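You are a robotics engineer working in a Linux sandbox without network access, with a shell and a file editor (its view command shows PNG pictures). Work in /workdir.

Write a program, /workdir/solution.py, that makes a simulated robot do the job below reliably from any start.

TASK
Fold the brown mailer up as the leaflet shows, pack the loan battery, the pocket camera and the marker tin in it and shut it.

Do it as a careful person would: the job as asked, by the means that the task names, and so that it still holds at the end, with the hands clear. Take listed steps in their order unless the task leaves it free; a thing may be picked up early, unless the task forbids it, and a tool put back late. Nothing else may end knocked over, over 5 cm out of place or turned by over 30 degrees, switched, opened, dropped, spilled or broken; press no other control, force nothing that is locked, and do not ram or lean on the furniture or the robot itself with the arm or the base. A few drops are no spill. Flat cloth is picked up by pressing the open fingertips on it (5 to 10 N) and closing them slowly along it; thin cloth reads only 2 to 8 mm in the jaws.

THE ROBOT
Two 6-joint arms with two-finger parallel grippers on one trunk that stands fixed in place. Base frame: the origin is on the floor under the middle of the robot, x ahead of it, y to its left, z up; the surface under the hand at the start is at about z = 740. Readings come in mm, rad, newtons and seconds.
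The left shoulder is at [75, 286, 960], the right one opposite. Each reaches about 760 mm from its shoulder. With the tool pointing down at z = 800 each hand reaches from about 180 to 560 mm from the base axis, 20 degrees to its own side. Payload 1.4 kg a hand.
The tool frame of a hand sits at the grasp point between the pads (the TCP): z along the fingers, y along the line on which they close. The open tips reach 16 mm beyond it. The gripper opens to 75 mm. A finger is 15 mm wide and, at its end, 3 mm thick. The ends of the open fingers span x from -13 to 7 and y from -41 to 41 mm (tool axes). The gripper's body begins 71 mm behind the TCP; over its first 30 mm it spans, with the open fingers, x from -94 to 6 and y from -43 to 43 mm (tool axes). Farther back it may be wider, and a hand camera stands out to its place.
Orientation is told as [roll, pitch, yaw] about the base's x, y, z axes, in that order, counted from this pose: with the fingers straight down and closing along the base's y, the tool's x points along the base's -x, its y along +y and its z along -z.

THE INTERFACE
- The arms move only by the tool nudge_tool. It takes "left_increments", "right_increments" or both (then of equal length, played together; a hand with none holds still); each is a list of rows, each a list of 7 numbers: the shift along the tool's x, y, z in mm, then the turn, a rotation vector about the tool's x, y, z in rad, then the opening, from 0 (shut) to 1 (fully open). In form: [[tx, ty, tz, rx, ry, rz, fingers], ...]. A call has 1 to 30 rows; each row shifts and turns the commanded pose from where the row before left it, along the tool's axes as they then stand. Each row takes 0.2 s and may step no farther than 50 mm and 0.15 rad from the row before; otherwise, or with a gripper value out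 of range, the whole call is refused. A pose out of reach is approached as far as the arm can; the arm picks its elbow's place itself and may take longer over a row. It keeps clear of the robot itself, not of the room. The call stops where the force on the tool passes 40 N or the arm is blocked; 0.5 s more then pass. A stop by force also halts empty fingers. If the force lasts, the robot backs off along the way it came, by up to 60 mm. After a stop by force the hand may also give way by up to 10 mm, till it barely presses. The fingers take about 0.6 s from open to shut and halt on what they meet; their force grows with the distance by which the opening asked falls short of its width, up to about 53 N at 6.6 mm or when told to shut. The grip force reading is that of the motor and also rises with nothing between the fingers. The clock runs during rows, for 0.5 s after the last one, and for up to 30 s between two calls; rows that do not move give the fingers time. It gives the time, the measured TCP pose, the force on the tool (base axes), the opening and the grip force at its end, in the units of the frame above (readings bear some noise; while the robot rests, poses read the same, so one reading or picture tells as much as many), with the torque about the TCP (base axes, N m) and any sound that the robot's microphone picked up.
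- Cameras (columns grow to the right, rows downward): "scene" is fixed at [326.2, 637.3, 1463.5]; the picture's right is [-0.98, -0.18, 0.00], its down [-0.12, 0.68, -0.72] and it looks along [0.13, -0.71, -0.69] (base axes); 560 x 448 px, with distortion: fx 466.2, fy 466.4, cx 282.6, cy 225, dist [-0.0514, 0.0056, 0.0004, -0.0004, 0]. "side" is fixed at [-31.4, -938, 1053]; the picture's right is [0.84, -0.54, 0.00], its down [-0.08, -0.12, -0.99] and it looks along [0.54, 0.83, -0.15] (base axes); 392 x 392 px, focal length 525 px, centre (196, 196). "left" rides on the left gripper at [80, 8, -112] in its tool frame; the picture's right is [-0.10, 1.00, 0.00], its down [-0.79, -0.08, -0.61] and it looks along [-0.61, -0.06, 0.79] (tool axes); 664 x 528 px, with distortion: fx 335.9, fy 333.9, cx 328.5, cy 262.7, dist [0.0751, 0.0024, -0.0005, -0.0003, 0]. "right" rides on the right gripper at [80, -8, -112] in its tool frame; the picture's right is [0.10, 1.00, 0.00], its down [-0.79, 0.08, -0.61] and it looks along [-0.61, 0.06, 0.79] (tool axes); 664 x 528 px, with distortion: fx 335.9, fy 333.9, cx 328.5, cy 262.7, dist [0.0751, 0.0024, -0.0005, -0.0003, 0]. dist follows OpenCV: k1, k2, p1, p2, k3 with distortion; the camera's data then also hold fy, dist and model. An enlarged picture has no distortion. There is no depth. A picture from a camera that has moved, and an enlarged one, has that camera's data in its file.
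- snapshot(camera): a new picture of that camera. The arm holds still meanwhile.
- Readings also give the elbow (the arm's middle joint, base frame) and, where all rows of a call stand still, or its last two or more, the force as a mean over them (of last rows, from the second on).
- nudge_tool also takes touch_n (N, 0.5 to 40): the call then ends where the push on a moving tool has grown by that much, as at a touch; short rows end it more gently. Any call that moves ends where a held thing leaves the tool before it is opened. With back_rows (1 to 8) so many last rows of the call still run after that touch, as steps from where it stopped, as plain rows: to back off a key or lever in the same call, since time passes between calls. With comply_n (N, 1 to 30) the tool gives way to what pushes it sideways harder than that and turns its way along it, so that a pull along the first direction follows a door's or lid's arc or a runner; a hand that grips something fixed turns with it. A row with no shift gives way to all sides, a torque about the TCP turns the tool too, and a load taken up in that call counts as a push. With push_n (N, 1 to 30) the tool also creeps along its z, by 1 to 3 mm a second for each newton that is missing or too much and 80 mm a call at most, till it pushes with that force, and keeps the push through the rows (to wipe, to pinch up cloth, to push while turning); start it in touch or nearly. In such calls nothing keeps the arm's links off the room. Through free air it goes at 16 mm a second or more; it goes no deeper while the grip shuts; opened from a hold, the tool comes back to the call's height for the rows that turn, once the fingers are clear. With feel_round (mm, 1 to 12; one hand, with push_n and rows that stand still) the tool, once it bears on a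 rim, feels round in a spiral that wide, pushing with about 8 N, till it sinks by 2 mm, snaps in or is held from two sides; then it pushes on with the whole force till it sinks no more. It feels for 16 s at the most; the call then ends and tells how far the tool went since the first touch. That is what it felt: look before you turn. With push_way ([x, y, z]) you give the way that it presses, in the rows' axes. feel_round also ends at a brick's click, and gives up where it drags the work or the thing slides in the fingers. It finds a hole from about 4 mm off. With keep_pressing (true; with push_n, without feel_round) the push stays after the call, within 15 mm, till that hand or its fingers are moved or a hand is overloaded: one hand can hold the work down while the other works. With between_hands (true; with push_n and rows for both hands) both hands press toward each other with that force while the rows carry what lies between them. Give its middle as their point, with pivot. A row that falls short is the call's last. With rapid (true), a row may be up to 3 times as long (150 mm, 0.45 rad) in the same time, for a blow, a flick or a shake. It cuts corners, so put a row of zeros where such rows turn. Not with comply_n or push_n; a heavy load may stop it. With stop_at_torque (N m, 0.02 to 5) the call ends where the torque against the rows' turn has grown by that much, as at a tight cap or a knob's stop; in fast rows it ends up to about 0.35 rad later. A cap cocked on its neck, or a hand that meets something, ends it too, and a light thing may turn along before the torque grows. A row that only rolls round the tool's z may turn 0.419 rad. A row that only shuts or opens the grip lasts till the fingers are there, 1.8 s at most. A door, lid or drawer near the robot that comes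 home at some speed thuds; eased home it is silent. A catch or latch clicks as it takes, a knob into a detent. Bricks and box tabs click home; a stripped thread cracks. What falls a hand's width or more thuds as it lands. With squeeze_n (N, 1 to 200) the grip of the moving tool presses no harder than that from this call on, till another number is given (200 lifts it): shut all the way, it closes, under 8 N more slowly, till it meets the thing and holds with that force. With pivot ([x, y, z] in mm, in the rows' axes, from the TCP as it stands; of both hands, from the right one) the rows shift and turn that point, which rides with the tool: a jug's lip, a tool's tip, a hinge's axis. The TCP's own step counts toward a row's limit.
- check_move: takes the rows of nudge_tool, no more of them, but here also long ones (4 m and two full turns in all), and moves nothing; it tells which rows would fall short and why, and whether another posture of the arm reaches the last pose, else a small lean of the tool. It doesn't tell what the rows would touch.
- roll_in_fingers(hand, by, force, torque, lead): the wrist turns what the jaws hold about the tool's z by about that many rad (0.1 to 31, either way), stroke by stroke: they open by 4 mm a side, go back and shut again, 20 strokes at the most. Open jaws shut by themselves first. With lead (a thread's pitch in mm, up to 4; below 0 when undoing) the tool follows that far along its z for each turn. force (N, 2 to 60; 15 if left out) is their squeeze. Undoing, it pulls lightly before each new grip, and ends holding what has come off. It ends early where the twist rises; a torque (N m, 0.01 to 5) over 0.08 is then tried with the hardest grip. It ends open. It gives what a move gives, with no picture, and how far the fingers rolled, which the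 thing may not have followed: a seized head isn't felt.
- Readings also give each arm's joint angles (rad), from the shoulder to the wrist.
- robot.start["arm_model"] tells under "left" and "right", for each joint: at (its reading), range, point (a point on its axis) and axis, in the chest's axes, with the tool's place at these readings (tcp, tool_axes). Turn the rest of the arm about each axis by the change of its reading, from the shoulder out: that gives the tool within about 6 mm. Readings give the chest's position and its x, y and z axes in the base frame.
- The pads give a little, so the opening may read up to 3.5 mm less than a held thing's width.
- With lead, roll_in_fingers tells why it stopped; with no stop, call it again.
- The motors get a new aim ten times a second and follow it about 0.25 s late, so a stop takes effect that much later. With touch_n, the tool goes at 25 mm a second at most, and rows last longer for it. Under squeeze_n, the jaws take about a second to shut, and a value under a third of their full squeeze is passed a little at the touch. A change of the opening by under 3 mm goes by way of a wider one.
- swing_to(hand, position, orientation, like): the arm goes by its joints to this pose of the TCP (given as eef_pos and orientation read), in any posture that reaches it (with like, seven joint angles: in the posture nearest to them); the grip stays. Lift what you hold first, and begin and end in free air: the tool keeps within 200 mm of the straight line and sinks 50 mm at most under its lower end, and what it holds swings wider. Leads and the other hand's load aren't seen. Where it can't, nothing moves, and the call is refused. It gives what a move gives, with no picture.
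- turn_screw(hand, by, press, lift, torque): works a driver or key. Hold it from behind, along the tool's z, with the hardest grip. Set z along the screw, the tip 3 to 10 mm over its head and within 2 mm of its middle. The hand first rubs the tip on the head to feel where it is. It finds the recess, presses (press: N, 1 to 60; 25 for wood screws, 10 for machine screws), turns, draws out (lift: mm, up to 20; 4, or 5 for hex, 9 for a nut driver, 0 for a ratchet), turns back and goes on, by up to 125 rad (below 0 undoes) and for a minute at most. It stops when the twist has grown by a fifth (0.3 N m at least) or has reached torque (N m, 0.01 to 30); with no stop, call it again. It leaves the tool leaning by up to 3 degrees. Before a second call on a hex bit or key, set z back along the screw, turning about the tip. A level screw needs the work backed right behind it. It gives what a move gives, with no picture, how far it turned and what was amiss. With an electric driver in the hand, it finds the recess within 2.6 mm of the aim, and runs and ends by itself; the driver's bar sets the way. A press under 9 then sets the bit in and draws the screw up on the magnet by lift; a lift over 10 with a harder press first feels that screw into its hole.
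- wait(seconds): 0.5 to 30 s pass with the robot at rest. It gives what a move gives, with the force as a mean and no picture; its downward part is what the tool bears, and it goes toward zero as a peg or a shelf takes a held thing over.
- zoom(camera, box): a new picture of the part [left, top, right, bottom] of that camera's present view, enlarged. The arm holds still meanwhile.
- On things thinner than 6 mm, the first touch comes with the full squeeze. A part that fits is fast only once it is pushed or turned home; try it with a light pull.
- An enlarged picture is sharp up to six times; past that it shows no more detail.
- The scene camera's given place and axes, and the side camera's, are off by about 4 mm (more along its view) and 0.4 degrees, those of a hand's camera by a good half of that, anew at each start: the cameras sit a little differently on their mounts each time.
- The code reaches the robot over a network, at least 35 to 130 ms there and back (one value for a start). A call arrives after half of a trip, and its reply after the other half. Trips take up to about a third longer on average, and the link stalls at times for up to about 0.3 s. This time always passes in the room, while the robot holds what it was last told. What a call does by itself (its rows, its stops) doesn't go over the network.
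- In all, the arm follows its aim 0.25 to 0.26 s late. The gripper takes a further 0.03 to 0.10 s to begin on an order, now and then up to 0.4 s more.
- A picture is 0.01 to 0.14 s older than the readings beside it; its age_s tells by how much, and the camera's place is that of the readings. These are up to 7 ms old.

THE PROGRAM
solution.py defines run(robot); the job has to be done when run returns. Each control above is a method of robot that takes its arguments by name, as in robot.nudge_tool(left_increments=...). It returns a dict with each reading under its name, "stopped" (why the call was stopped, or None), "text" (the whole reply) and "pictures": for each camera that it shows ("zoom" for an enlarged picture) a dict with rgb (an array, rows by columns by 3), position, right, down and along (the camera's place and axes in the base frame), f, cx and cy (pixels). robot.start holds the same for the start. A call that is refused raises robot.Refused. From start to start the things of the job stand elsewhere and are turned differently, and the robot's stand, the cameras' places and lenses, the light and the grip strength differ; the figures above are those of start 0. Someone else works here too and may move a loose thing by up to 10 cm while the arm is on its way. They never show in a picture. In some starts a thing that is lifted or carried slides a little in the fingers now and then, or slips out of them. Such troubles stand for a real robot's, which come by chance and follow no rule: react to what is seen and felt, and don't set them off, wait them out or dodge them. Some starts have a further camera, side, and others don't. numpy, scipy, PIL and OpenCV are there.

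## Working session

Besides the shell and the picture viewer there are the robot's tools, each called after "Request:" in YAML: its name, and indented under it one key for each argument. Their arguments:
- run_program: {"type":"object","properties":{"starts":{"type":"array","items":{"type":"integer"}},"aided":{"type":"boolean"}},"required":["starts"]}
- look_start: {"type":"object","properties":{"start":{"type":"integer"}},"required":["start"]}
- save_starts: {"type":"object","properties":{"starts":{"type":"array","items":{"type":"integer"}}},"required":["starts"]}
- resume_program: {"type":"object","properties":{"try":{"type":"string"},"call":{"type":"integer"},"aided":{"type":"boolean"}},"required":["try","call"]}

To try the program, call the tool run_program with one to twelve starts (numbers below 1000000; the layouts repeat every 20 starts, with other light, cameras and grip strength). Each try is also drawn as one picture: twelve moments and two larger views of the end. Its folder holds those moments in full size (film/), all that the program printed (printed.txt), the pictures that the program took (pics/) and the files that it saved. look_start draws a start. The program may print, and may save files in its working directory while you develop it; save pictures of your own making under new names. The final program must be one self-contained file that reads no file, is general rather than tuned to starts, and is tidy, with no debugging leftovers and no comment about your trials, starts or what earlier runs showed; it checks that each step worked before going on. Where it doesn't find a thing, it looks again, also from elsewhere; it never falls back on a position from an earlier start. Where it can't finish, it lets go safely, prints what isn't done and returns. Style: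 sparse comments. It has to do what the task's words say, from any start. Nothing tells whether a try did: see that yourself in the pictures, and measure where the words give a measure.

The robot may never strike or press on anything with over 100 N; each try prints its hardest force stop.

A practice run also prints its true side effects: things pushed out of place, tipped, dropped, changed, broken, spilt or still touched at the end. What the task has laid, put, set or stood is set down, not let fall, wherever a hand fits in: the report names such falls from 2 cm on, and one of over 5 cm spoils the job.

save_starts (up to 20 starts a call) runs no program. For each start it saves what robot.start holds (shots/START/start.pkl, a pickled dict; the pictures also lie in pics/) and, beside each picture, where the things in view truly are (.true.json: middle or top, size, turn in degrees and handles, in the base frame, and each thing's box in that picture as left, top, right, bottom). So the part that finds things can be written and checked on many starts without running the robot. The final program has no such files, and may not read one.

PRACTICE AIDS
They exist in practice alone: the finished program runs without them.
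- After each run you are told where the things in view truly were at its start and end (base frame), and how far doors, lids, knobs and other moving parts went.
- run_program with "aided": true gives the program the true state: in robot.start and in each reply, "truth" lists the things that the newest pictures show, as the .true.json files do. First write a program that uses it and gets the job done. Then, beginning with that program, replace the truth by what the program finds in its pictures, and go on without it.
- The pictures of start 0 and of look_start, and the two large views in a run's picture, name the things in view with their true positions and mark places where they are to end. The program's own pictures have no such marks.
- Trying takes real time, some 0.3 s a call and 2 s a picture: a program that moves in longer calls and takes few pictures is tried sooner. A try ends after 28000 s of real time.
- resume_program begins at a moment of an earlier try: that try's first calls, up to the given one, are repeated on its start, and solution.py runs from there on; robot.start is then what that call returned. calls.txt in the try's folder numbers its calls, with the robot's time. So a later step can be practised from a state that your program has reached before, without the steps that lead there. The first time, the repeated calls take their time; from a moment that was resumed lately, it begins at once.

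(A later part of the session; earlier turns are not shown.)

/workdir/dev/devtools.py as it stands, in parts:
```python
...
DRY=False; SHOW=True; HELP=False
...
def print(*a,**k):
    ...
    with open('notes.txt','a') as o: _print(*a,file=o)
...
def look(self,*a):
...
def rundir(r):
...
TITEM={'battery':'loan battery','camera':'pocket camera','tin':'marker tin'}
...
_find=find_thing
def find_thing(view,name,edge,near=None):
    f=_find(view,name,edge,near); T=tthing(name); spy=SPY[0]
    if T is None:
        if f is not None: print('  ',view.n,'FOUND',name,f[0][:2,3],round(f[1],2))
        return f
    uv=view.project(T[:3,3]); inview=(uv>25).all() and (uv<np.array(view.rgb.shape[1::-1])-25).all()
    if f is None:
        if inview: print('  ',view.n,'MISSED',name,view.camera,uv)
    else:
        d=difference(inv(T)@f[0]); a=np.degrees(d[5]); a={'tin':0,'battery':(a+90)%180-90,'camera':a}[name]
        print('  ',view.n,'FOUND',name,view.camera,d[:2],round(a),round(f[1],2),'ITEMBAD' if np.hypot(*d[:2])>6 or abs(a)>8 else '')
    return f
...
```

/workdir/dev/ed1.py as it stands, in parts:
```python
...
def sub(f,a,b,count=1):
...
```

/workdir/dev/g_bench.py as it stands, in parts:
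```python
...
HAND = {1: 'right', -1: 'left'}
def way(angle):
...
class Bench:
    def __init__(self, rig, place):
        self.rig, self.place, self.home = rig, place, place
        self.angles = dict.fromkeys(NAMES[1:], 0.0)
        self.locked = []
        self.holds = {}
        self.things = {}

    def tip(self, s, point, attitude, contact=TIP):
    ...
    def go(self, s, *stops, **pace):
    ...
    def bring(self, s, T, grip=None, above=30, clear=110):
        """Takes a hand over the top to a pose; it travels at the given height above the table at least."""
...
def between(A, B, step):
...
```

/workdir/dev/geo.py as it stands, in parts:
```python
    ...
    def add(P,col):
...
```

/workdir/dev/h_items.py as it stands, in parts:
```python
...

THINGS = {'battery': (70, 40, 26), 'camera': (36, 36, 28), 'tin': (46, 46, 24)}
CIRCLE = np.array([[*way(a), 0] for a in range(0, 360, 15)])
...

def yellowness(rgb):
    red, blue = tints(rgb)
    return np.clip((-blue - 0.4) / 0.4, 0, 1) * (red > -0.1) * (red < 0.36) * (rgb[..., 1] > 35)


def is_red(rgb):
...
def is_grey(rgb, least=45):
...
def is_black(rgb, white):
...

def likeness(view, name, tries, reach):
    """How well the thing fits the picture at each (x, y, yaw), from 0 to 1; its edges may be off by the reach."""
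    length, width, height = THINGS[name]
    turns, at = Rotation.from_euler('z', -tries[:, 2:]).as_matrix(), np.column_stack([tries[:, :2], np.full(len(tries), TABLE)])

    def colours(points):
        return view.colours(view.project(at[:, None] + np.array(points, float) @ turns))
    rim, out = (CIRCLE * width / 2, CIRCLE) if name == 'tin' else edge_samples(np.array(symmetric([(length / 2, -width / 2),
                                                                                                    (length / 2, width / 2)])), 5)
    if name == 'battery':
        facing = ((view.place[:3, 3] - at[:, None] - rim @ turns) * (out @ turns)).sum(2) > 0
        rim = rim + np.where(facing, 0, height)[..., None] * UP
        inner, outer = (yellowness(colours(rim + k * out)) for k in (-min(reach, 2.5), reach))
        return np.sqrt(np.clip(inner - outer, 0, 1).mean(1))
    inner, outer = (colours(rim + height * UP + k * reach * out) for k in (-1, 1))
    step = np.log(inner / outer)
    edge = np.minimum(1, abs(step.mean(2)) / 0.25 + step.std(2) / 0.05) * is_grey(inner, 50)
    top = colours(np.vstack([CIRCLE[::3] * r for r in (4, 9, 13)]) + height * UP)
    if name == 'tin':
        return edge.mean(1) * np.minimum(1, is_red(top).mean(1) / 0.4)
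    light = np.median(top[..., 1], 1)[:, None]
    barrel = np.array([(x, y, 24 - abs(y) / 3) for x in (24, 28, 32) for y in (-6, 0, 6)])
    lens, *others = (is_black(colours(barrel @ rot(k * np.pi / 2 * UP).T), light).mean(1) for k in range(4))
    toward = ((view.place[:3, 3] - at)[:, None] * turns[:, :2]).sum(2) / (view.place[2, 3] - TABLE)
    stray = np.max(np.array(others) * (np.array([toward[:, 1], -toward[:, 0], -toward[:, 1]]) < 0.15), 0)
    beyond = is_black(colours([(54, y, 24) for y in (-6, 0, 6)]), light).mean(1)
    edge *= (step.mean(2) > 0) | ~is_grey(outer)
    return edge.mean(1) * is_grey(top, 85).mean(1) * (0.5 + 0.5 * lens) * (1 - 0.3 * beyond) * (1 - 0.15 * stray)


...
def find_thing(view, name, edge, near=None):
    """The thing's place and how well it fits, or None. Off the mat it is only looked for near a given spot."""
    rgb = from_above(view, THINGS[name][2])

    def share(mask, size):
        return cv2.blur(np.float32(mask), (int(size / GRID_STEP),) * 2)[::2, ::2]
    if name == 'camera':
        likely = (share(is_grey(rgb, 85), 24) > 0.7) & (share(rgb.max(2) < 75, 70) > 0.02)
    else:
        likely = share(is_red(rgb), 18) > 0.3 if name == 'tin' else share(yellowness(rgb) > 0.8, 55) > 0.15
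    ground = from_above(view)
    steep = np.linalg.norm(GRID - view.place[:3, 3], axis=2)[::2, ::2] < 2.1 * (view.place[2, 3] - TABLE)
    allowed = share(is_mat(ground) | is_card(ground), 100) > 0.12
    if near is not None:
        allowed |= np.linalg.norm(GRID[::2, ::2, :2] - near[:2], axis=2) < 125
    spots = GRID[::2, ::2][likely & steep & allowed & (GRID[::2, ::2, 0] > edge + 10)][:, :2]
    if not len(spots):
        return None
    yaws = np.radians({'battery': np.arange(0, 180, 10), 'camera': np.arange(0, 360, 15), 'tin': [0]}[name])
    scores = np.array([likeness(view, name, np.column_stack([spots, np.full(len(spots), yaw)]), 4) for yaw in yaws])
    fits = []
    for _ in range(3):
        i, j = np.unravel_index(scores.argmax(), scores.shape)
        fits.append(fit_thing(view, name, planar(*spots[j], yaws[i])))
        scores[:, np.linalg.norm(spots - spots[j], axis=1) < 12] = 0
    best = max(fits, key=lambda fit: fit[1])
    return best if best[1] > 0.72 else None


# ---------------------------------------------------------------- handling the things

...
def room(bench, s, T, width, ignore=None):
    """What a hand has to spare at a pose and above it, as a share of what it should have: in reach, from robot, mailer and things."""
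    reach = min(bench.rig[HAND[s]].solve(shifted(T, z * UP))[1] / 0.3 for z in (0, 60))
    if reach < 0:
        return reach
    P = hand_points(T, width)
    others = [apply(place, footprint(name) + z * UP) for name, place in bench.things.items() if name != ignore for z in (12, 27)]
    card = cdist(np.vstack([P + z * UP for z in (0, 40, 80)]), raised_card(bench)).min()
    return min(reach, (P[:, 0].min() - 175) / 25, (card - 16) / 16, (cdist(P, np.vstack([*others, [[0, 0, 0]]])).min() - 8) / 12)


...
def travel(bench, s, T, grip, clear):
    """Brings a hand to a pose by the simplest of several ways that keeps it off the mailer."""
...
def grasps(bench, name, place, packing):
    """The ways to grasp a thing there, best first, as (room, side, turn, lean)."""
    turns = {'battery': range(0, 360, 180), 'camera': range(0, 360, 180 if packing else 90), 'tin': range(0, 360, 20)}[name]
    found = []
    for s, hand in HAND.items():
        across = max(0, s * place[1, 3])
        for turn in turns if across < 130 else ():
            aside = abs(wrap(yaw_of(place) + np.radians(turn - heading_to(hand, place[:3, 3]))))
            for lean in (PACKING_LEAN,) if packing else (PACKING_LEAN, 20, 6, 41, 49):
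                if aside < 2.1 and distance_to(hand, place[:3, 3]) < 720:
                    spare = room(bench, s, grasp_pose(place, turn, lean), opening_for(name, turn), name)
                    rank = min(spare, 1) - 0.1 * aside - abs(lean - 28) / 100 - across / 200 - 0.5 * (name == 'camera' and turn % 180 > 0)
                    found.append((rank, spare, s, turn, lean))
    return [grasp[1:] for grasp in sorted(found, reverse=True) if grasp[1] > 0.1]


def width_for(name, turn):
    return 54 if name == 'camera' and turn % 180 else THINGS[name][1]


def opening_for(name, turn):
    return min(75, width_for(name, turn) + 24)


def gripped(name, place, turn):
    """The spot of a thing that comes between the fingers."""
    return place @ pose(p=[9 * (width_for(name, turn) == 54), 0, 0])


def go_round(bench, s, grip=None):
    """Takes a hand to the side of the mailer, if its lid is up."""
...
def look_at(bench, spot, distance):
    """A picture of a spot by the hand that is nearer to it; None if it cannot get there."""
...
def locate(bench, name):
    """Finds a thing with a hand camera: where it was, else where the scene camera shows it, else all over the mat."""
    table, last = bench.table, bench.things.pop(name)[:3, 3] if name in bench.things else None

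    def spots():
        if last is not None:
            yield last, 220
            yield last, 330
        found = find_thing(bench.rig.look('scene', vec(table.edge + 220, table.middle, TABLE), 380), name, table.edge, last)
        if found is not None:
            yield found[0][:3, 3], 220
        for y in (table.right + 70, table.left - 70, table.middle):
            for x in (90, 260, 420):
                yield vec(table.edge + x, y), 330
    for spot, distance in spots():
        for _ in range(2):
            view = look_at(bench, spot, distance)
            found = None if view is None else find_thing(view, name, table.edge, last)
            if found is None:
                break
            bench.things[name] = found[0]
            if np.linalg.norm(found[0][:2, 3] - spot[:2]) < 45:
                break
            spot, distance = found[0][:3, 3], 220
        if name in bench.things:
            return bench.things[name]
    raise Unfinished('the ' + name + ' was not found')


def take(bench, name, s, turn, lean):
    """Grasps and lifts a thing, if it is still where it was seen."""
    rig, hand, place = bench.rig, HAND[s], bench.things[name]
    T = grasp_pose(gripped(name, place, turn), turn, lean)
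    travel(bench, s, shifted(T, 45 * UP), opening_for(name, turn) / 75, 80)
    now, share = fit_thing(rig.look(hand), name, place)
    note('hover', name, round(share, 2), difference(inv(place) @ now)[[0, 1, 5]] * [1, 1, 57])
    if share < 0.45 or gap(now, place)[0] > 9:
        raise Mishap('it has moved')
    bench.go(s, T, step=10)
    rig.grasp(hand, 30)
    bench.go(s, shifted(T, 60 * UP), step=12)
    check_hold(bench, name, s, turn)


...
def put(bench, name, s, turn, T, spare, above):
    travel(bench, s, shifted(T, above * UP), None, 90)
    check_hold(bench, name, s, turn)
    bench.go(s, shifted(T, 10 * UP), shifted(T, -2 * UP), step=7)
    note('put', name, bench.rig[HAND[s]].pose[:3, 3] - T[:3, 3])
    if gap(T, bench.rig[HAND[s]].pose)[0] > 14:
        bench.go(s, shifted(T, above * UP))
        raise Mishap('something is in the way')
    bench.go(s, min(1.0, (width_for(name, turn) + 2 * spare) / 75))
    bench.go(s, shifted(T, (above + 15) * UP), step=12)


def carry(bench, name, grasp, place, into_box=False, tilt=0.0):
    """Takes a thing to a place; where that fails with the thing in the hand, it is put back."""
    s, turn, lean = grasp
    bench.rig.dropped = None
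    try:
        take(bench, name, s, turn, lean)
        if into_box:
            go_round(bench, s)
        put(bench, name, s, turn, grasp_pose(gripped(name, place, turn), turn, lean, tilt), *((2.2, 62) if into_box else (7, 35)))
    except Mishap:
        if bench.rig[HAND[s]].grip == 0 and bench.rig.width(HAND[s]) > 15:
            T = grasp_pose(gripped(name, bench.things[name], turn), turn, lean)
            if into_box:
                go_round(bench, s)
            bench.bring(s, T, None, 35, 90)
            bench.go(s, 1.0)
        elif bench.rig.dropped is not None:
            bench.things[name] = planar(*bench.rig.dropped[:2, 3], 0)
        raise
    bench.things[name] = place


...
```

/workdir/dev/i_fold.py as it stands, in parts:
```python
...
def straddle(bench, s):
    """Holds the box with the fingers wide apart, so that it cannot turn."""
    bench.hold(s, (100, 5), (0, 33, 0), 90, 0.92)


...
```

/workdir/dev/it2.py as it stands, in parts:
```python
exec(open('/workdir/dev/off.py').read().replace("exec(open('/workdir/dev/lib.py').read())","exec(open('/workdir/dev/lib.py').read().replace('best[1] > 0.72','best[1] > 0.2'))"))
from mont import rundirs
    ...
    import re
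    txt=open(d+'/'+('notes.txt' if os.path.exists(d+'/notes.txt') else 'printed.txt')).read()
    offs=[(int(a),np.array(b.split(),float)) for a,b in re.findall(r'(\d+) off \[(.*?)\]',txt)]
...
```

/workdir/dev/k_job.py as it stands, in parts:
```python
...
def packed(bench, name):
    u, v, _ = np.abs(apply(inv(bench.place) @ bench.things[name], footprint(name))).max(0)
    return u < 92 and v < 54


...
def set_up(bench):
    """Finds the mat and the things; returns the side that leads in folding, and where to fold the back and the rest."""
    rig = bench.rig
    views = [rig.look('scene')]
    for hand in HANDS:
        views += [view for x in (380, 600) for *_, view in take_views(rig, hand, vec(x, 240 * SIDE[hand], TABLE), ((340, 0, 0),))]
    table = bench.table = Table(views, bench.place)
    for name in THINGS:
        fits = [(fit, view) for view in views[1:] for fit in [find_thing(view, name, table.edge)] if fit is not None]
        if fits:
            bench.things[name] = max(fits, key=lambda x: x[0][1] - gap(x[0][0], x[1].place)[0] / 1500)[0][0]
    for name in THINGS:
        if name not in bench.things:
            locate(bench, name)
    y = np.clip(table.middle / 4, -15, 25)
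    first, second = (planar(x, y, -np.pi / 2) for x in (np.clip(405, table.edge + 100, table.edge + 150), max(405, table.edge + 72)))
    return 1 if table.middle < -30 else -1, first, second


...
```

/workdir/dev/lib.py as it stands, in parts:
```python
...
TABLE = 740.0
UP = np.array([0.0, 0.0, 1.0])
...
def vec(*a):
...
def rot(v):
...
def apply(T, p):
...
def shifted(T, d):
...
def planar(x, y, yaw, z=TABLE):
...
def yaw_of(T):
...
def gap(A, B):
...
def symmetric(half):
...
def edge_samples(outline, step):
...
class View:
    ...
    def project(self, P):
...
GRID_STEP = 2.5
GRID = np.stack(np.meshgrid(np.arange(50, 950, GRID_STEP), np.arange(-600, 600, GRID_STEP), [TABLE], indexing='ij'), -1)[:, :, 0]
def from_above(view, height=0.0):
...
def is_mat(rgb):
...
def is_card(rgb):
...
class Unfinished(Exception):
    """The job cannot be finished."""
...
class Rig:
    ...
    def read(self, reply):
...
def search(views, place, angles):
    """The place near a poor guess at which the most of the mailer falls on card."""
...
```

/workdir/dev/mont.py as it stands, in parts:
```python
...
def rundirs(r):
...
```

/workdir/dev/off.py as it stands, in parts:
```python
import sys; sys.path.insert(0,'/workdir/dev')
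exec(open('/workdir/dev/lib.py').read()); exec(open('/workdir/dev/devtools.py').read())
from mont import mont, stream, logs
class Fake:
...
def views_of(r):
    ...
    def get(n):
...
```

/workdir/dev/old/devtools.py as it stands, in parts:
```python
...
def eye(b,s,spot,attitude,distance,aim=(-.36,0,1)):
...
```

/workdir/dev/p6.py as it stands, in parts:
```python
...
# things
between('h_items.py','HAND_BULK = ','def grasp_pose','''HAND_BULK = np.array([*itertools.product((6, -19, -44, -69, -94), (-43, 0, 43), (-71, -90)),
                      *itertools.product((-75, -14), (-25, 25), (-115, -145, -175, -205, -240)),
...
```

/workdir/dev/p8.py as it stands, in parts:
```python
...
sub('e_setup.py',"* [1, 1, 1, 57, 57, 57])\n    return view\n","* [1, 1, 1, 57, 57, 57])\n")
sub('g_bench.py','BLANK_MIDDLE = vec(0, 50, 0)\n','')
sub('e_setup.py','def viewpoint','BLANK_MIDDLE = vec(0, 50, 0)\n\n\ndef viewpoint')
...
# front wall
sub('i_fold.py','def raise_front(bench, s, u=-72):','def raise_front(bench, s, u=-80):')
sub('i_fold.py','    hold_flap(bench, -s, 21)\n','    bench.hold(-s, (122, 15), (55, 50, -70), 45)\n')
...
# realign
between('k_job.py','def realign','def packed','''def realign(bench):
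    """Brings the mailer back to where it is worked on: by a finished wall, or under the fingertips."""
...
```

View /workdir/pics/m.png

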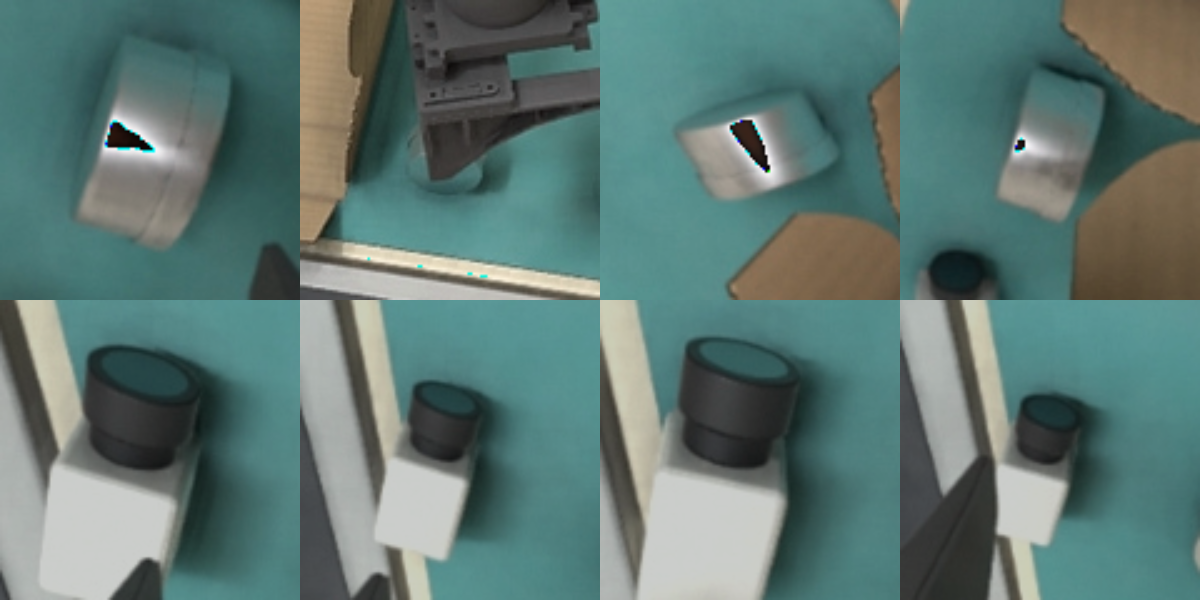

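```bash
cd /workdir/dev; cat > p9.py <<'E'
from ed1 import sub, between
import re
f='h_items.py'
sub('i_fold.py',"(100, 5), (0, 33, 0)","(100, 1), (0, 37, 0)")
between(f,"THINGS = {","def yellowness",'''# Its shapes are (kind, length, width, height): as it stands at first, and as it may lie after a fall.

THINGS = {'battery': (('battery', 70, 40, 26), ('battery', 70, 26, 40)),
          'camera': (('camera', 36, 36, 28), ('camera', 36, 28, 36)),
          'tin': (('tin', 46, 46, 24), ('bare tin', 46, 46, 24), ('wheel', 46, 24, 46))}
CIRCLE = np.array([[*way(a), 0] for a in range(0, 360, 15)])


def footprint(shape):
    kind, length, width, _ = shape
    if 'tin' in kind:
        return CIRCLE[::3] * width / 2
    body = [[x * length / 2, y * width / 2, 0] for x in (-1, 0, 1) for y in (-1, 0, 1)]
    return np.array(body + [[36, -11, 0], [36, 11, 0]] * (kind == 'camera'))


''')
between(f,"def likeness","# ---------------------------------------------------------------- handling",'''def likeness(view, shape, tries, reach):
    """How well the shape fits the picture at each (x, y, yaw), from 0 to 1; its edges may be off by the reach."""
    kind, length, width, height = shape
    turns, at = Rotation.from_euler('z', -tries[:, 2:]).as_matrix(), np.column_stack([tries[:, :2], np.full(len(tries), TABLE)])
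    toward = ((view.place[:3, 3] - at)[:, None] * turns[:, :2]).sum(2) / (view.place[2, 3] - TABLE)

    def colours(points):
        return view.colours(view.project(at[:, None] + np.array(points, float) @ turns))

    def on_wheel(radius, angles, offsets):
        angle, y = np.transpose(list(itertools.product(np.radians(angles), offsets)))
        angle = angle + np.arctan(toward[:, :1]) * np.where(radius > 23, 1, 0.5)
        return is_grey(colours(np.stack([radius * np.sin(angle), y + 0 * angle, 23 + radius * np.cos(angle)], 2)), 70)
    if kind == 'wheel':
        inner, outer = (on_wheel(23, range(-30, 31, 10), (-y, y)) for y in (12 - reach, 12.5 + reach))
        return (inner & ~outer).mean(1) * (1 - on_wheel(24 + reach, (-90, 90), (-6, 0, 6)).mean(1))
    rim, out = (CIRCLE * width / 2, CIRCLE) if 'tin' in kind else edge_samples(np.array(symmetric([(length / 2, -width / 2),
                                                                                                    (length / 2, width / 2)])), 5)
    if kind == 'battery':
        facing = ((view.place[:3, 3] - at[:, None] - rim @ turns) * (out @ turns)).sum(2) > 0
        rim = rim + np.where(facing, 0, height)[..., None] * UP
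        inner, outer = (yellowness(colours(rim + k * out)) for k in (-min(reach, 2.5), reach))
        return np.sqrt(np.clip(inner - outer, 0, 1).mean(1))
    inner, outer = (colours(rim + height * UP + k * reach * out) for k in (-1, 1))
    step = np.log(inner / outer)
    edge = np.minimum(1, abs(step.mean(2)) / 0.25 + step.std(2) / 0.05) * is_grey(inner, 50)
    top = colours(np.vstack([CIRCLE[::3] * r for r in (4, 8, 12)]) + height * UP)
    if 'tin' in kind:
        return edge.mean(1) * (np.minimum(1, is_red(top).mean(1) / 0.4) if kind == 'tin' else is_grey(top, 60).mean(1))
    light, axis = np.median(top[..., 1], 1)[:, None], height / 2 + 10
    barrel = np.array([(x, y, axis - abs(y) / 3) for x in (24, 28, 32) for y in (-6, 0, 6)])
    lens, *others = (is_black(colours(barrel @ rot(k * np.pi / 2 * UP).T), light).mean(1) for k in range(4))
    stray = np.max(np.array(others) * (np.array([toward[:, 1], -toward[:, 0], -toward[:, 1]]) < 0.15), 0)
    beyond = is_black(colours([(54, y, axis) for y in (-6, 0, 6)]), light).mean(1)
    edge *= ((step.mean(2) > 0) | ~is_grey(outer)) * (1 - yellowness(outer))
    return edge.mean(1) * is_grey(top, 85).mean(1) * (0.5 + 0.5 * lens) * (1 - 0.18 * beyond) * (1 - 0.15 * stray)


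def fit_thing(view, shape, place):
    """The thing's place near a guess, and how well it fits there."""
    x = vec(*place[:2, 3], yaw_of(place))
    steps = np.stack(np.meshgrid(range(-2, 3), range(-2, 3), [0] if 'tin' in shape[0] else range(-2, 3)), -1).reshape(-1, 3)
    for size, reach in ((3, 4), (1.5, 2.5), (0.8, 1.6)):
        tries = x + steps * size * [1, 1, 0.03]
        scores = likeness(view, shape, tries, reach)
        x = np.average(tries, 0, np.exp((scores - scores.max()) / 0.03))
    return planar(*x), likeness(view, shape, x[None], 2.5)[0]


def find_shape(view, shape, allowed):
    """The best place for a shape among the allowed cells of the grid, and how well it fits."""
    kind, rgb = shape[0], from_above(view, shape[3])
    if kind == 'battery':
        likely = share_of(yellowness(rgb) > 0.8, 55) > 0.15
    elif kind == 'tin':
        likely = share_of(is_red(rgb), 18) > 0.3
    else:
        likely = (share_of(is_grey(rgb, 70), 20) > 0.7) & ((share_of(rgb.max(2) < 75, 70) > 0.02) | (kind != 'camera'))
    spots = GRID[::2, ::2][likely & allowed][:, :2]
    if not len(spots):
        return np.eye(4), 0.0
    yaws = np.radians([0] if 'tin' in kind else np.arange(0, 360, 15) if kind == 'camera' else np.arange(0, 180, 10))
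    scores = np.array([likeness(view, shape, np.column_stack([spots, np.full(len(spots), yaw)]), 4) for yaw in yaws])
    fits = []
    for _ in range(3):
        i, j = np.unravel_index(scores.argmax(), scores.shape)
        fits.append(fit_thing(view, shape, planar(*spots[j], yaws[i])))
        scores[:, np.linalg.norm(spots - spots[j], axis=1) < 12] = 0
    return max(fits, key=lambda fit: fit[1])


def share_of(mask, size):
    return cv2.blur(np.float32(mask), (int(size / GRID_STEP),) * 2)[::2, ::2]


def find_thing(bench, view, name, near=None, least=0.72):
    """The thing's place, how well it fits, and its shape; or None. Off the mat it is only looked for near a given spot."""
    cells, ground = GRID[::2, ::2], from_above(view)
    allowed = share_of(is_mat(ground) | is_card(ground), 100) > 0.12
    if near is not None:
        allowed |= np.linalg.norm(cells[..., :2] - near[:2], axis=2) < 125
    allowed &= np.linalg.norm(cells - view.place[:3, 3], axis=2) < 2.1 * (view.place[2, 3] - TABLE)
    allowed &= cells[..., 0] > bench.table.edge + 10
    fits = []
    for i, shape in enumerate(THINGS[name] if name in bench.fallen else THINGS[name][:1]):
        place, share = find_shape(view, shape, allowed)
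        fits.append((place, share - 0.03 * (i > 0), shape))
        for other in set(bench.things) - {name}:
            allowed &= np.linalg.norm(cells - bench.things[other][:3, 3], axis=2) > 32
    best = max(fits, key=lambda fit: fit[1])
    return best if best[1] > least else None


''')
s=open(f).read(); i=s.index("# ---------------------------------------------------------------- handling"); a,b=s[:i],s[i:]
b=b.replace("def width_for(name, turn):\n    return 54 if name == 'camera' and turn % 180 else THINGS[name][1]","def width_for(shape, turn):\n    return 54 if shape[0] == 'camera' and turn % 180 else shape[2]")
b=b.replace("def opening_for(name, turn):\n    return min(75, width_for(name, turn) + 24)","def opening_for(shape, turn):\n    return min(75, width_for(shape, turn) + 24)")
b=b.replace("def gripped(name, place, turn):","def gripped(shape, place, turn):").replace("9 * (width_for(name, turn) == 54)","9 * (width_for(shape, turn) == 54)")
b=re.sub(r"(footprint|width_for|opening_for|gripped)\(name",r"\1(bench.shapes[name]",b)
b=b.replace("THINGS[name][2]","bench.shapes[name][3]")
open(f,'w').write(a+b)
sub(f,"for z in (12, 27)]","for z in (12, bench.shapes[name][3])]")
sub(f,"""    turns = {'battery': range(0, 360, 180), 'camera': range(0, 360, 180 if packing else 90), 'tin': range(0, 360, 20)}[name]
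    found = []
""","""    kind, found = bench.shapes[name][0], []
    turns = range(0, 360, 20 if 'tin' in kind else 90 if kind == 'camera' and not packing else 180)
""")
between(f,"    for spot, distance in spots():","def take(",'''    for least in (0.72, 0.55):
        for spot, distance in spots():
            for _ in range(2):
                view = look_at(bench, spot, distance)
                found = None if view is None else find_thing(bench, view, name, last, least)
                if found is None:
                    break
                bench.things[name], _, bench.shapes[name] = found
                if np.linalg.norm(found[0][:2, 3] - spot[:2]) < 45:
                    break
                spot, distance = found[0][:3, 3], 220
            if name in bench.things:
                return
        bench.fallen.add(name)
    raise Unfinished('the ' + name + ' was not found')


''')
sub(f,"find_thing(bench.rig.look('scene', vec(table.edge + 220, table.middle, TABLE), 380), name, table.edge, last)","find_thing(bench, bench.rig.look('scene', vec(table.edge + 220, table.middle, TABLE), 380), name, last)")
sub(f,"fit_thing(rig.look(hand), name, place)","fit_thing(rig.look(hand), bench.shapes[name], place)")
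sub(f,"    bench.go(s, shifted(T, 60 * UP), step=12)\n    check_hold","    bench.go(s, shifted(T, 14 * UP), step=7)\n    check_hold")
sub(f,"travel(bench, s, shifted(T, above * UP), None, 90)","travel(bench, s, shifted(T, above * UP), None, 72)")
sub(f,"""            if into_box:
                go_round(bench, s)
            bench.bring(s, T, None, 35, 90)
            bench.go(s, 1.0)
        elif bench.rig.dropped is not None:
            bench.things[name] = planar(*bench.rig.dropped[:2, 3], 0)
        raise
""","""            if gap(T, bench.rig[HAND[s]].target)[0] > 30:
                if into_box:
                    go_round(bench, s)
                travel(bench, s, shifted(T, 35 * UP), None, 72)
            bench.go(s, T, 1.0, step=8)
        if bench.rig.dropped is not None:
            bench.things[name] = planar(*bench.rig.dropped[:2, 3], 0)
            bench.fallen.add(name)
        raise
""")
sub('g_bench.py',"        self.things = {}\n","        self.table = None\n        self.things, self.shapes, self.fallen = {}, {}, set()\n")
k='k_job.py'
sub(k,"footprint(name))).max(0)","footprint(bench.shapes[name]))).max(0)")
sub(k,"find_thing(view, name, table.edge)] if fit is not None]","find_thing(bench, view, name)] if fit is not None]")
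sub(k,"bench.things[name] = max(fits, key=lambda x: x[0][1] - gap(x[0][0], x[1].place)[0] / 1500)[0][0]","bench.things[name], _, bench.shapes[name] = max(fits, key=lambda x: x[0][1] - gap(x[0][0], x[1].place)[0] / 1500)[0]")
d='devtools.py'
sub(d,"def find_thing(view,name,edge,near=None):\n    f=_find(view,name,edge,near)","def find_thing(b,view,name,*a):\n    f=_find(b,view,name,*a)")
sub(d,"round(a),round(f[1],2),","round(a),round(f[1],2),f[2] if f[2]!=THINGS[name][0] else '',")
E
python3 p9.py; python3 build.py; cat it2.py | head -30; cat > t15.py <<'E'
"""detector against truth on logged pictures"""
exec(open('/workdir/dev/off.py').read()); DRY=True
from mont import rundirs
class B: pass
stat={}
for r in [d.split('/')[-1].replace('_start','s') for x in sys.argv[1].split(',') for d in rundirs(x)]:
    g=views_of(r); txt=open(rundir(r)+'/notes.txt').read(); seen=set()
    import re
    for n,name in re.findall(r'(\d+) (?:FOUND|MISSED) (\w+) (?:left|right)',txt):
        n=int(n)
        if (n,name) in seen or n<int(os.environ.get('A',0)): continue
        seen.add((n,name)); v=g(n); t=[x for x in v.truth if x['name']==TITEM[name]]
        b=B(); b.table=B(); b.table.edge=float(re.search(r'table ([\d.]+)',txt).group(1)); b.things={}; b.fallen={name} if os.environ.get('F') else set()
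        b.things={k:planar(*x['centre'][:2],0) for k in TITEM for x in v.truth if x['name']==TITEM[k] and k!=name}
        t0=time.time(); f=_find(b,v,name)
        e=None if f is None or not t else np.linalg.norm(apply(f[0],[9*(name=='camera'),0,0])[:2]-t[0]['centre'][:2])
        key=(name,'miss' if f is None else 'false' if e is None or e>20 else 'ok'); stat[key]=stat.get(key,0)+1
        if key[1]!='ok' or f[2]!=THINGS[name][0] or t[0]['tilt']>20: print(r,n,key,None if f is None else (round(f[1],2),f[2],e and round(e),round(np.degrees(yaw_of(f[0])))),t and (t[0]['tilt'],v.project(np.array(t[0]['centre'])).round()),round(time.time()-t0,1))
print(stat)
E
F=1 A=280 python3 t15.py 59s5; F=1 A=210 python3 t15.py 60s11; python3 t15.py 60 | tail -50
```

```text
exec(open('/workdir/dev/off.py').read().replace("exec(open('/workdir/dev/lib.py').read())","exec(open('/workdir/dev/lib.py').read().replace('best[1] > 0.72','best[1] > 0.2'))"))
from mont import rundirs
EDGE={s:e for e,ss in {195:(3,9,13,15,16),245:(0,4,5,7,14,18),295:(1,6,8,10,11,12,17),345:(2,19)}.items() for s in ss}
R=[];ims=[];lab=[];t0=time.process_time()
for d in rundirs(sys.argv[1]):
    r=d.split('/')[-1].replace('_start','s'); G=views_of(r); truth={}; L=G.all
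    import re
    txt=open(d+'/'+('notes.txt' if os.path.exists(d+'/notes.txt') else 'printed.txt')).read()
    offs=[(int(a),np.array(b.split(),float)) for a,b in re.findall(r'(\d+) off \[(.*?)\]',txt)]
    for n in sorted(L):
        for t in L[n]['truth'] or []: truth[t['name']]=dict(t,n=n)
        if n<36 or (n%int(sys.argv[2]) and n>48): continue
        o=[x for a,x in offs if a<=n]; off=nudged(o[-1]/[1,1,1,57,57,57]) if o else np.eye(4); v=G(n)
        for name in THINGS:
            f=_find(v,name,EDGE[int(r.split('s')[1])%20]); t=truth.get(TITEM[name])
            if t is None: continue
            T=off@planar(*t['centre'][:2],np.radians(t['yaw']))@(planar(0,0,-np.pi/2,0)@pose(p=[-9,0,0]) if name=='camera' else np.eye(4))
            uv=v.project(T[:3,3]+20*UP); vis=t['n']==n and (uv>25).all() and (uv<np.array(v.rgb.shape[1::-1])-25).all() and t['centre'][2]<760 and np.linalg.norm(v.place[:3,3]-T[:3,3])<2*(v.place[2,3]-TABLE) and (v.camera=='scene' or (uv[1]<200 or (uv[1]<330 and 260<uv[0]<390)))
            if f is None: e=(99,99); sc=0
            else:
                dd=difference(inv(T)@f[0]); a=np.degrees(dd[5]); e=(np.hypot(*dd[:2]),abs({'tin':0,'battery':(a+90)%180-90,'camera':a}[name])); sc=f[1]
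            dist=np.linalg.norm(v.place[:3,3]-T[:3,3]); R.append((list(THINGS).index(name),v.camera=='scene',vis,sc,*e,dist))
            good=e[0]<7+dist/100 and e[1]<12
            if (sc>.72 and not good and t['n']==n) or (sc>.72 and e[0]>40) or (vis and sc<.72 and dist<450):
                P=(f[0] if sc>.72 else T)[:3,3]+20*UP; c=v.project(P).astype(int); h=int(70*v.focal[0]/np.linalg.norm(v.place[:3,3]-P)); I=np.uint8(np.clip(v.rgb,0,255))
                if f is not None: cv2.polylines(I,[cv2.convexHull(np.int32(v.project(apply(f[0],footprint(name)+THINGS[name][2]*UP))))],1,(255,0,255),1)
                I=cv2.copyMakeBorder(I,300,300,300,300,0)[c[1]+300-h:c[1]+300+h,c[0]+300-h:c[0]+300+h]
                if I.size: ims.append(I); lab.append(f'{r[3:]}:{n} {name[0]} {sc:.2f}'+('' if good else 'X'))
R=np.array(R); np.set_printoptions(precision=2)
for i,name in enumerate(THINGS):
059s5 286 ('tin', 'ok') (np.float64(0.97), ('wheel', 46, 24, 46), 5, 4) (85, array([367., 192.])) 0.1
059s5 290 ('tin', 'ok') (np.float64(0.97), ('wheel', 46, 24, 46), 8, 3) (85, array([142., 168.])) 0.1
059s5 293 ('tin', 'ok') (np.float64(0.97), ('wheel', 46, 24, 46), 6, 4) (85, array([308., 159.])) 0.1
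059s5 304 ('tin', 'false') (np.float64(0.83), ('wheel', 46, 24, 46), 224, 69) (85, array([435., 336.])) 0.1
059s5 306 ('tin', 'false') (np.float64(0.83), ('wheel', 46, 24, 46), 274, 78) (85, array([142., 242.])) 0.1
{('tin', 'ok'): 3, ('tin', 'false'): 2}
060s11 222 ('camera', 'ok') (np.float64(0.76), ('camera', 36, 28, 36), 8, 154) (90, array([240., 173.])) 0.3
060s11 224 ('camera', 'ok') (np.float64(0.92), ('camera', 36, 28, 36), 9, 161) (90, array([267., 166.])) 0.5
060s11 227 ('camera', 'ok') (np.float64(0.97), ('camera', 36, 28, 36), 10, 163) (90, array([327., 143.])) 0.4
060s11 229 ('camera', 'ok') (np.float64(0.86), ('camera', 36, 28, 36), 8, 160) (90, array([265., 214.])) 0.4
060s11 233 ('camera', 'miss') None (90, array([ 35., 364.])) 0.4
{('camera', 'ok'): 4, ('camera', 'miss'): 1}
060s0 48 ('camera', 'miss') None (0, array([232., 343.])) 0.2
060s0 51 ('camera', 'miss') None (0, array([263., 213.])) 0.3
060s0 55 ('camera', 'false') (np.float64(0.96), ('camera', 36, 36, 28), 23, 50) (0, array([355., 191.])) 0.2
060s0 95 ('battery', 'false') (np.float32(1.0), ('battery', 70, 40, 26), 25, 74) (0, array([357., 119.])) 0.1
060s0 106 ('battery', 'false') (np.float32(1.0), ('battery', 70, 40, 26), 25, 0) (0, array([364., 123.])) 0.1
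060s1 38 ('tin', 'miss') None (0, array([100., 389.])) 0.0
060s3 47 ('camera', 'false') (np.float64(0.79), ('camera', 36, 36, 28), 383, -33) (0, array([ 109., -397.])) 0.3
060s3 44 ('tin', 'miss') None (0, array([231., 265.])) 0.0
060s4 36 ('battery', 'miss') None (0, array([446., 242.])) 0.1
060s8 44 ('battery', 'miss') None (0, array([523., 410.])) 0.0
060s8 47 ('battery', 'miss') None (0, array([637., 286.])) 0.1
060s8 38 ('tin', 'miss') None (0, array([156., 397.])) 0.0
060s9 36 ('tin', 'miss') None (0, array([128., 393.])) 0.0
060s10 38 ('battery', 'miss') None (0, array([439., 350.])) 0.1
060s10 44 ('battery', 'miss') None (0, array([580., 414.])) 0.0
060s10 38 ('tin', 'miss') None (0, array([123., 376.])) 0.0
060s11 44 ('battery', 'miss') None (0, array([549., 347.])) 0.1
060s11 38 ('tin', 'miss') None (0, array([ 40., 384.])) 0.0
060s11 44 ('tin', 'miss') None (0, array([247., 307.])) 0.0
060s11 222 ('camera', 'miss') None (90, array([240., 173.])) 0.1
060s11 224 ('camera', 'miss') None (90, array([267., 166.])) 0.3
060s11 227 ('camera', 'miss') None (90, array([327., 143.])) 0.2
060s11 229 ('camera', 'miss') None (90, array([265., 214.])) 0.2
060s11 233 ('camera', 'miss') None (90, array([ 35., 364.])) 0.2
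060s14 38 ('camera', 'miss') None (3, array([ 40., 365.])) 0.3
060s14 53 ('camera', 'miss') None (3, array([223., 182.])) 0.2
060s14 57 ('camera', 'miss') None (3, array([235., 443.])) 0.2
060s14 59 ('camera', 'false') (np.float64(0.78), ('camera', 36, 36, 28), 464, -115) (3, array([-213.,  248.])) 0.2
060s14 74 ('camera', 'miss') None (3, array([224., 185.])) 0.2
060s14 78 ('camera', 'miss') None (3, array([237., 443.])) 0.2
060s14 80 ('camera', 'false') (np.float64(0.77), ('camera', 36, 36, 28), 465, -113) (3, array([-219.,  245.])) 0.2
060s14 96 ('camera', 'miss') None (3, array([223., 182.])) 0.2
060s14 100 ('camera', 'miss') None (3, array([239., 440.])) 0.2
060s14 102 ('camera', 'false') (np.float64(0.76), ('camera', 36, 36, 28), 465, -110) (3, array([-223.,  241.])) 0.2
060s14 116 ('camera', 'miss') None (3, array([ 32., 127.])) 0.2
060s14 118 ('camera', 'miss') None (3, array([222., 183.])) 0.2
060s14 122 ('camera', 'miss') None (3, array([236., 442.])) 0.2
060s14 124 ('camera', 'false') (np.float64(0.77), ('camera', 36, 36, 28), 464, -115) (3, array([-218.,  245.])) 0.2
060s14 138 ('camera', 'miss') None (3, array([ 31., 129.])) 0.3
060s14 140 ('camera', 'miss') None (3, array([224., 183.])) 0.2
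060s14 144 ('camera', 'miss') None (3, array([237., 440.])) 0.2
060s14 146 ('camera', 'false') (np.float64(0.77), ('camera', 36, 36, 28), 465, -116) (3, array([-217.,  246.])) 0.2
060s15 34 ('tin', 'miss') None (0, array([135., 342.])) 0.0
060s17 38 ('battery', 'miss') None (0, array([412., 309.])) 0.1
060s17 44 ('battery', 'miss') None (0, array([611., 384.])) 0.1
060s17 38 ('camera', 'miss') None (0, array([107., 420.])) 0.2
060s17 44 ('camera', 'miss') None (0, array([238., 368.])) 0.2
060s19 38 ('camera', 'miss') None (0, array([ 20., 382.])) 0.2
060s19 44 ('camera', 'miss') None (0, array([224., 300.])) 0.3
{('battery', 'false'): 3, ('camera', 'miss'): 25, ('tin', 'ok'): 39, ('camera', 'false'): 7, ('battery', 'ok'): 31, ('camera', 'ok'): 48, ('tin', 'miss'): 8, ('battery', 'miss'): 8}
```

```bash
cd /workdir/dev; ls; wc -l [a-k]_*.py devtools.py x11.py; cat x11.py; cat build.py
```

```text
__pycache__
a_kin.py
att.py
b_model.py
build.py
c1.py
c2.py
c2b.py
c3.py
c4.py
c5.py
c_vision.py
d_rig.py
devtools.py
dry.py
e1.py
e_setup.py
ed1.py
f_track.py
fit_004_start1.pkl
fit_004_start16.pkl
g_bench.py
geo.py
h_items.py
i_fold.py
it1.py
it2.py
j_shut.py
k_job.py
kin0.py
lag.py
lag2.py
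lag3.py
lag4.py
lag5.py
lib.py
low.npy
mont.py
nn.py
off.py
old
ov.py
p2.py
p3.py
p4.py
p5.py
p6.py
p7.py
p8.py
p9.py
pr.py
q.py
rho.py
rig0.py
s1.py
s2.py
s3.py
s4.py
sets.pkl
t1.py
t10.py
t11.py
t12.py
t13.py
t14.py
t15.py
t2.py
t3.py
t4.py
t5.py
t6.py
t7.py
t8.py
t9.py
tr.py
x1.py
x10.py
x11.py
x12.py
x2.py
x3.py
x4.py
x5.py
x6.py
x7.py
x8.py
x9.py
   154 a_kin.py
    77 b_model.py
   167 c_vision.py
   252 d_rig.py
    80 e_setup.py
   186 f_track.py
   248 g_bench.py
   453 h_items.py
   360 i_fold.py
   110 j_shut.py
   141 k_job.py
   134 devtools.py
     6 x11.py
  2368 total
def run(robot):
    def job():
        spy=fresh(robot); rig=Rig(spy); b=Bench(rig,survey(rig)); anchor(b)
        s,second=prepare(b); b.lead,b.second=s,second; save(b,'prepared'); show(b,'prepared')
        fold_and_pack(b,s,second)
    guarded(job)
import sys,glob
parts=sorted(glob.glob('/workdir/dev/[a-k]_*.py'))
src=''.join(open(p).read() for p in parts)
open('/workdir/dev/lib.py','w').write(src)
if len(sys.argv)>1:
    if sys.argv[1]=='final': open('/workdir/solution.py','w').write(src)
    else: open('/workdir/solution.py','w').write(src+'\n'+open('/workdir/dev/devtools.py').read()+'\n'+open('/workdir/dev/'+sys.argv[1]).read())
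```

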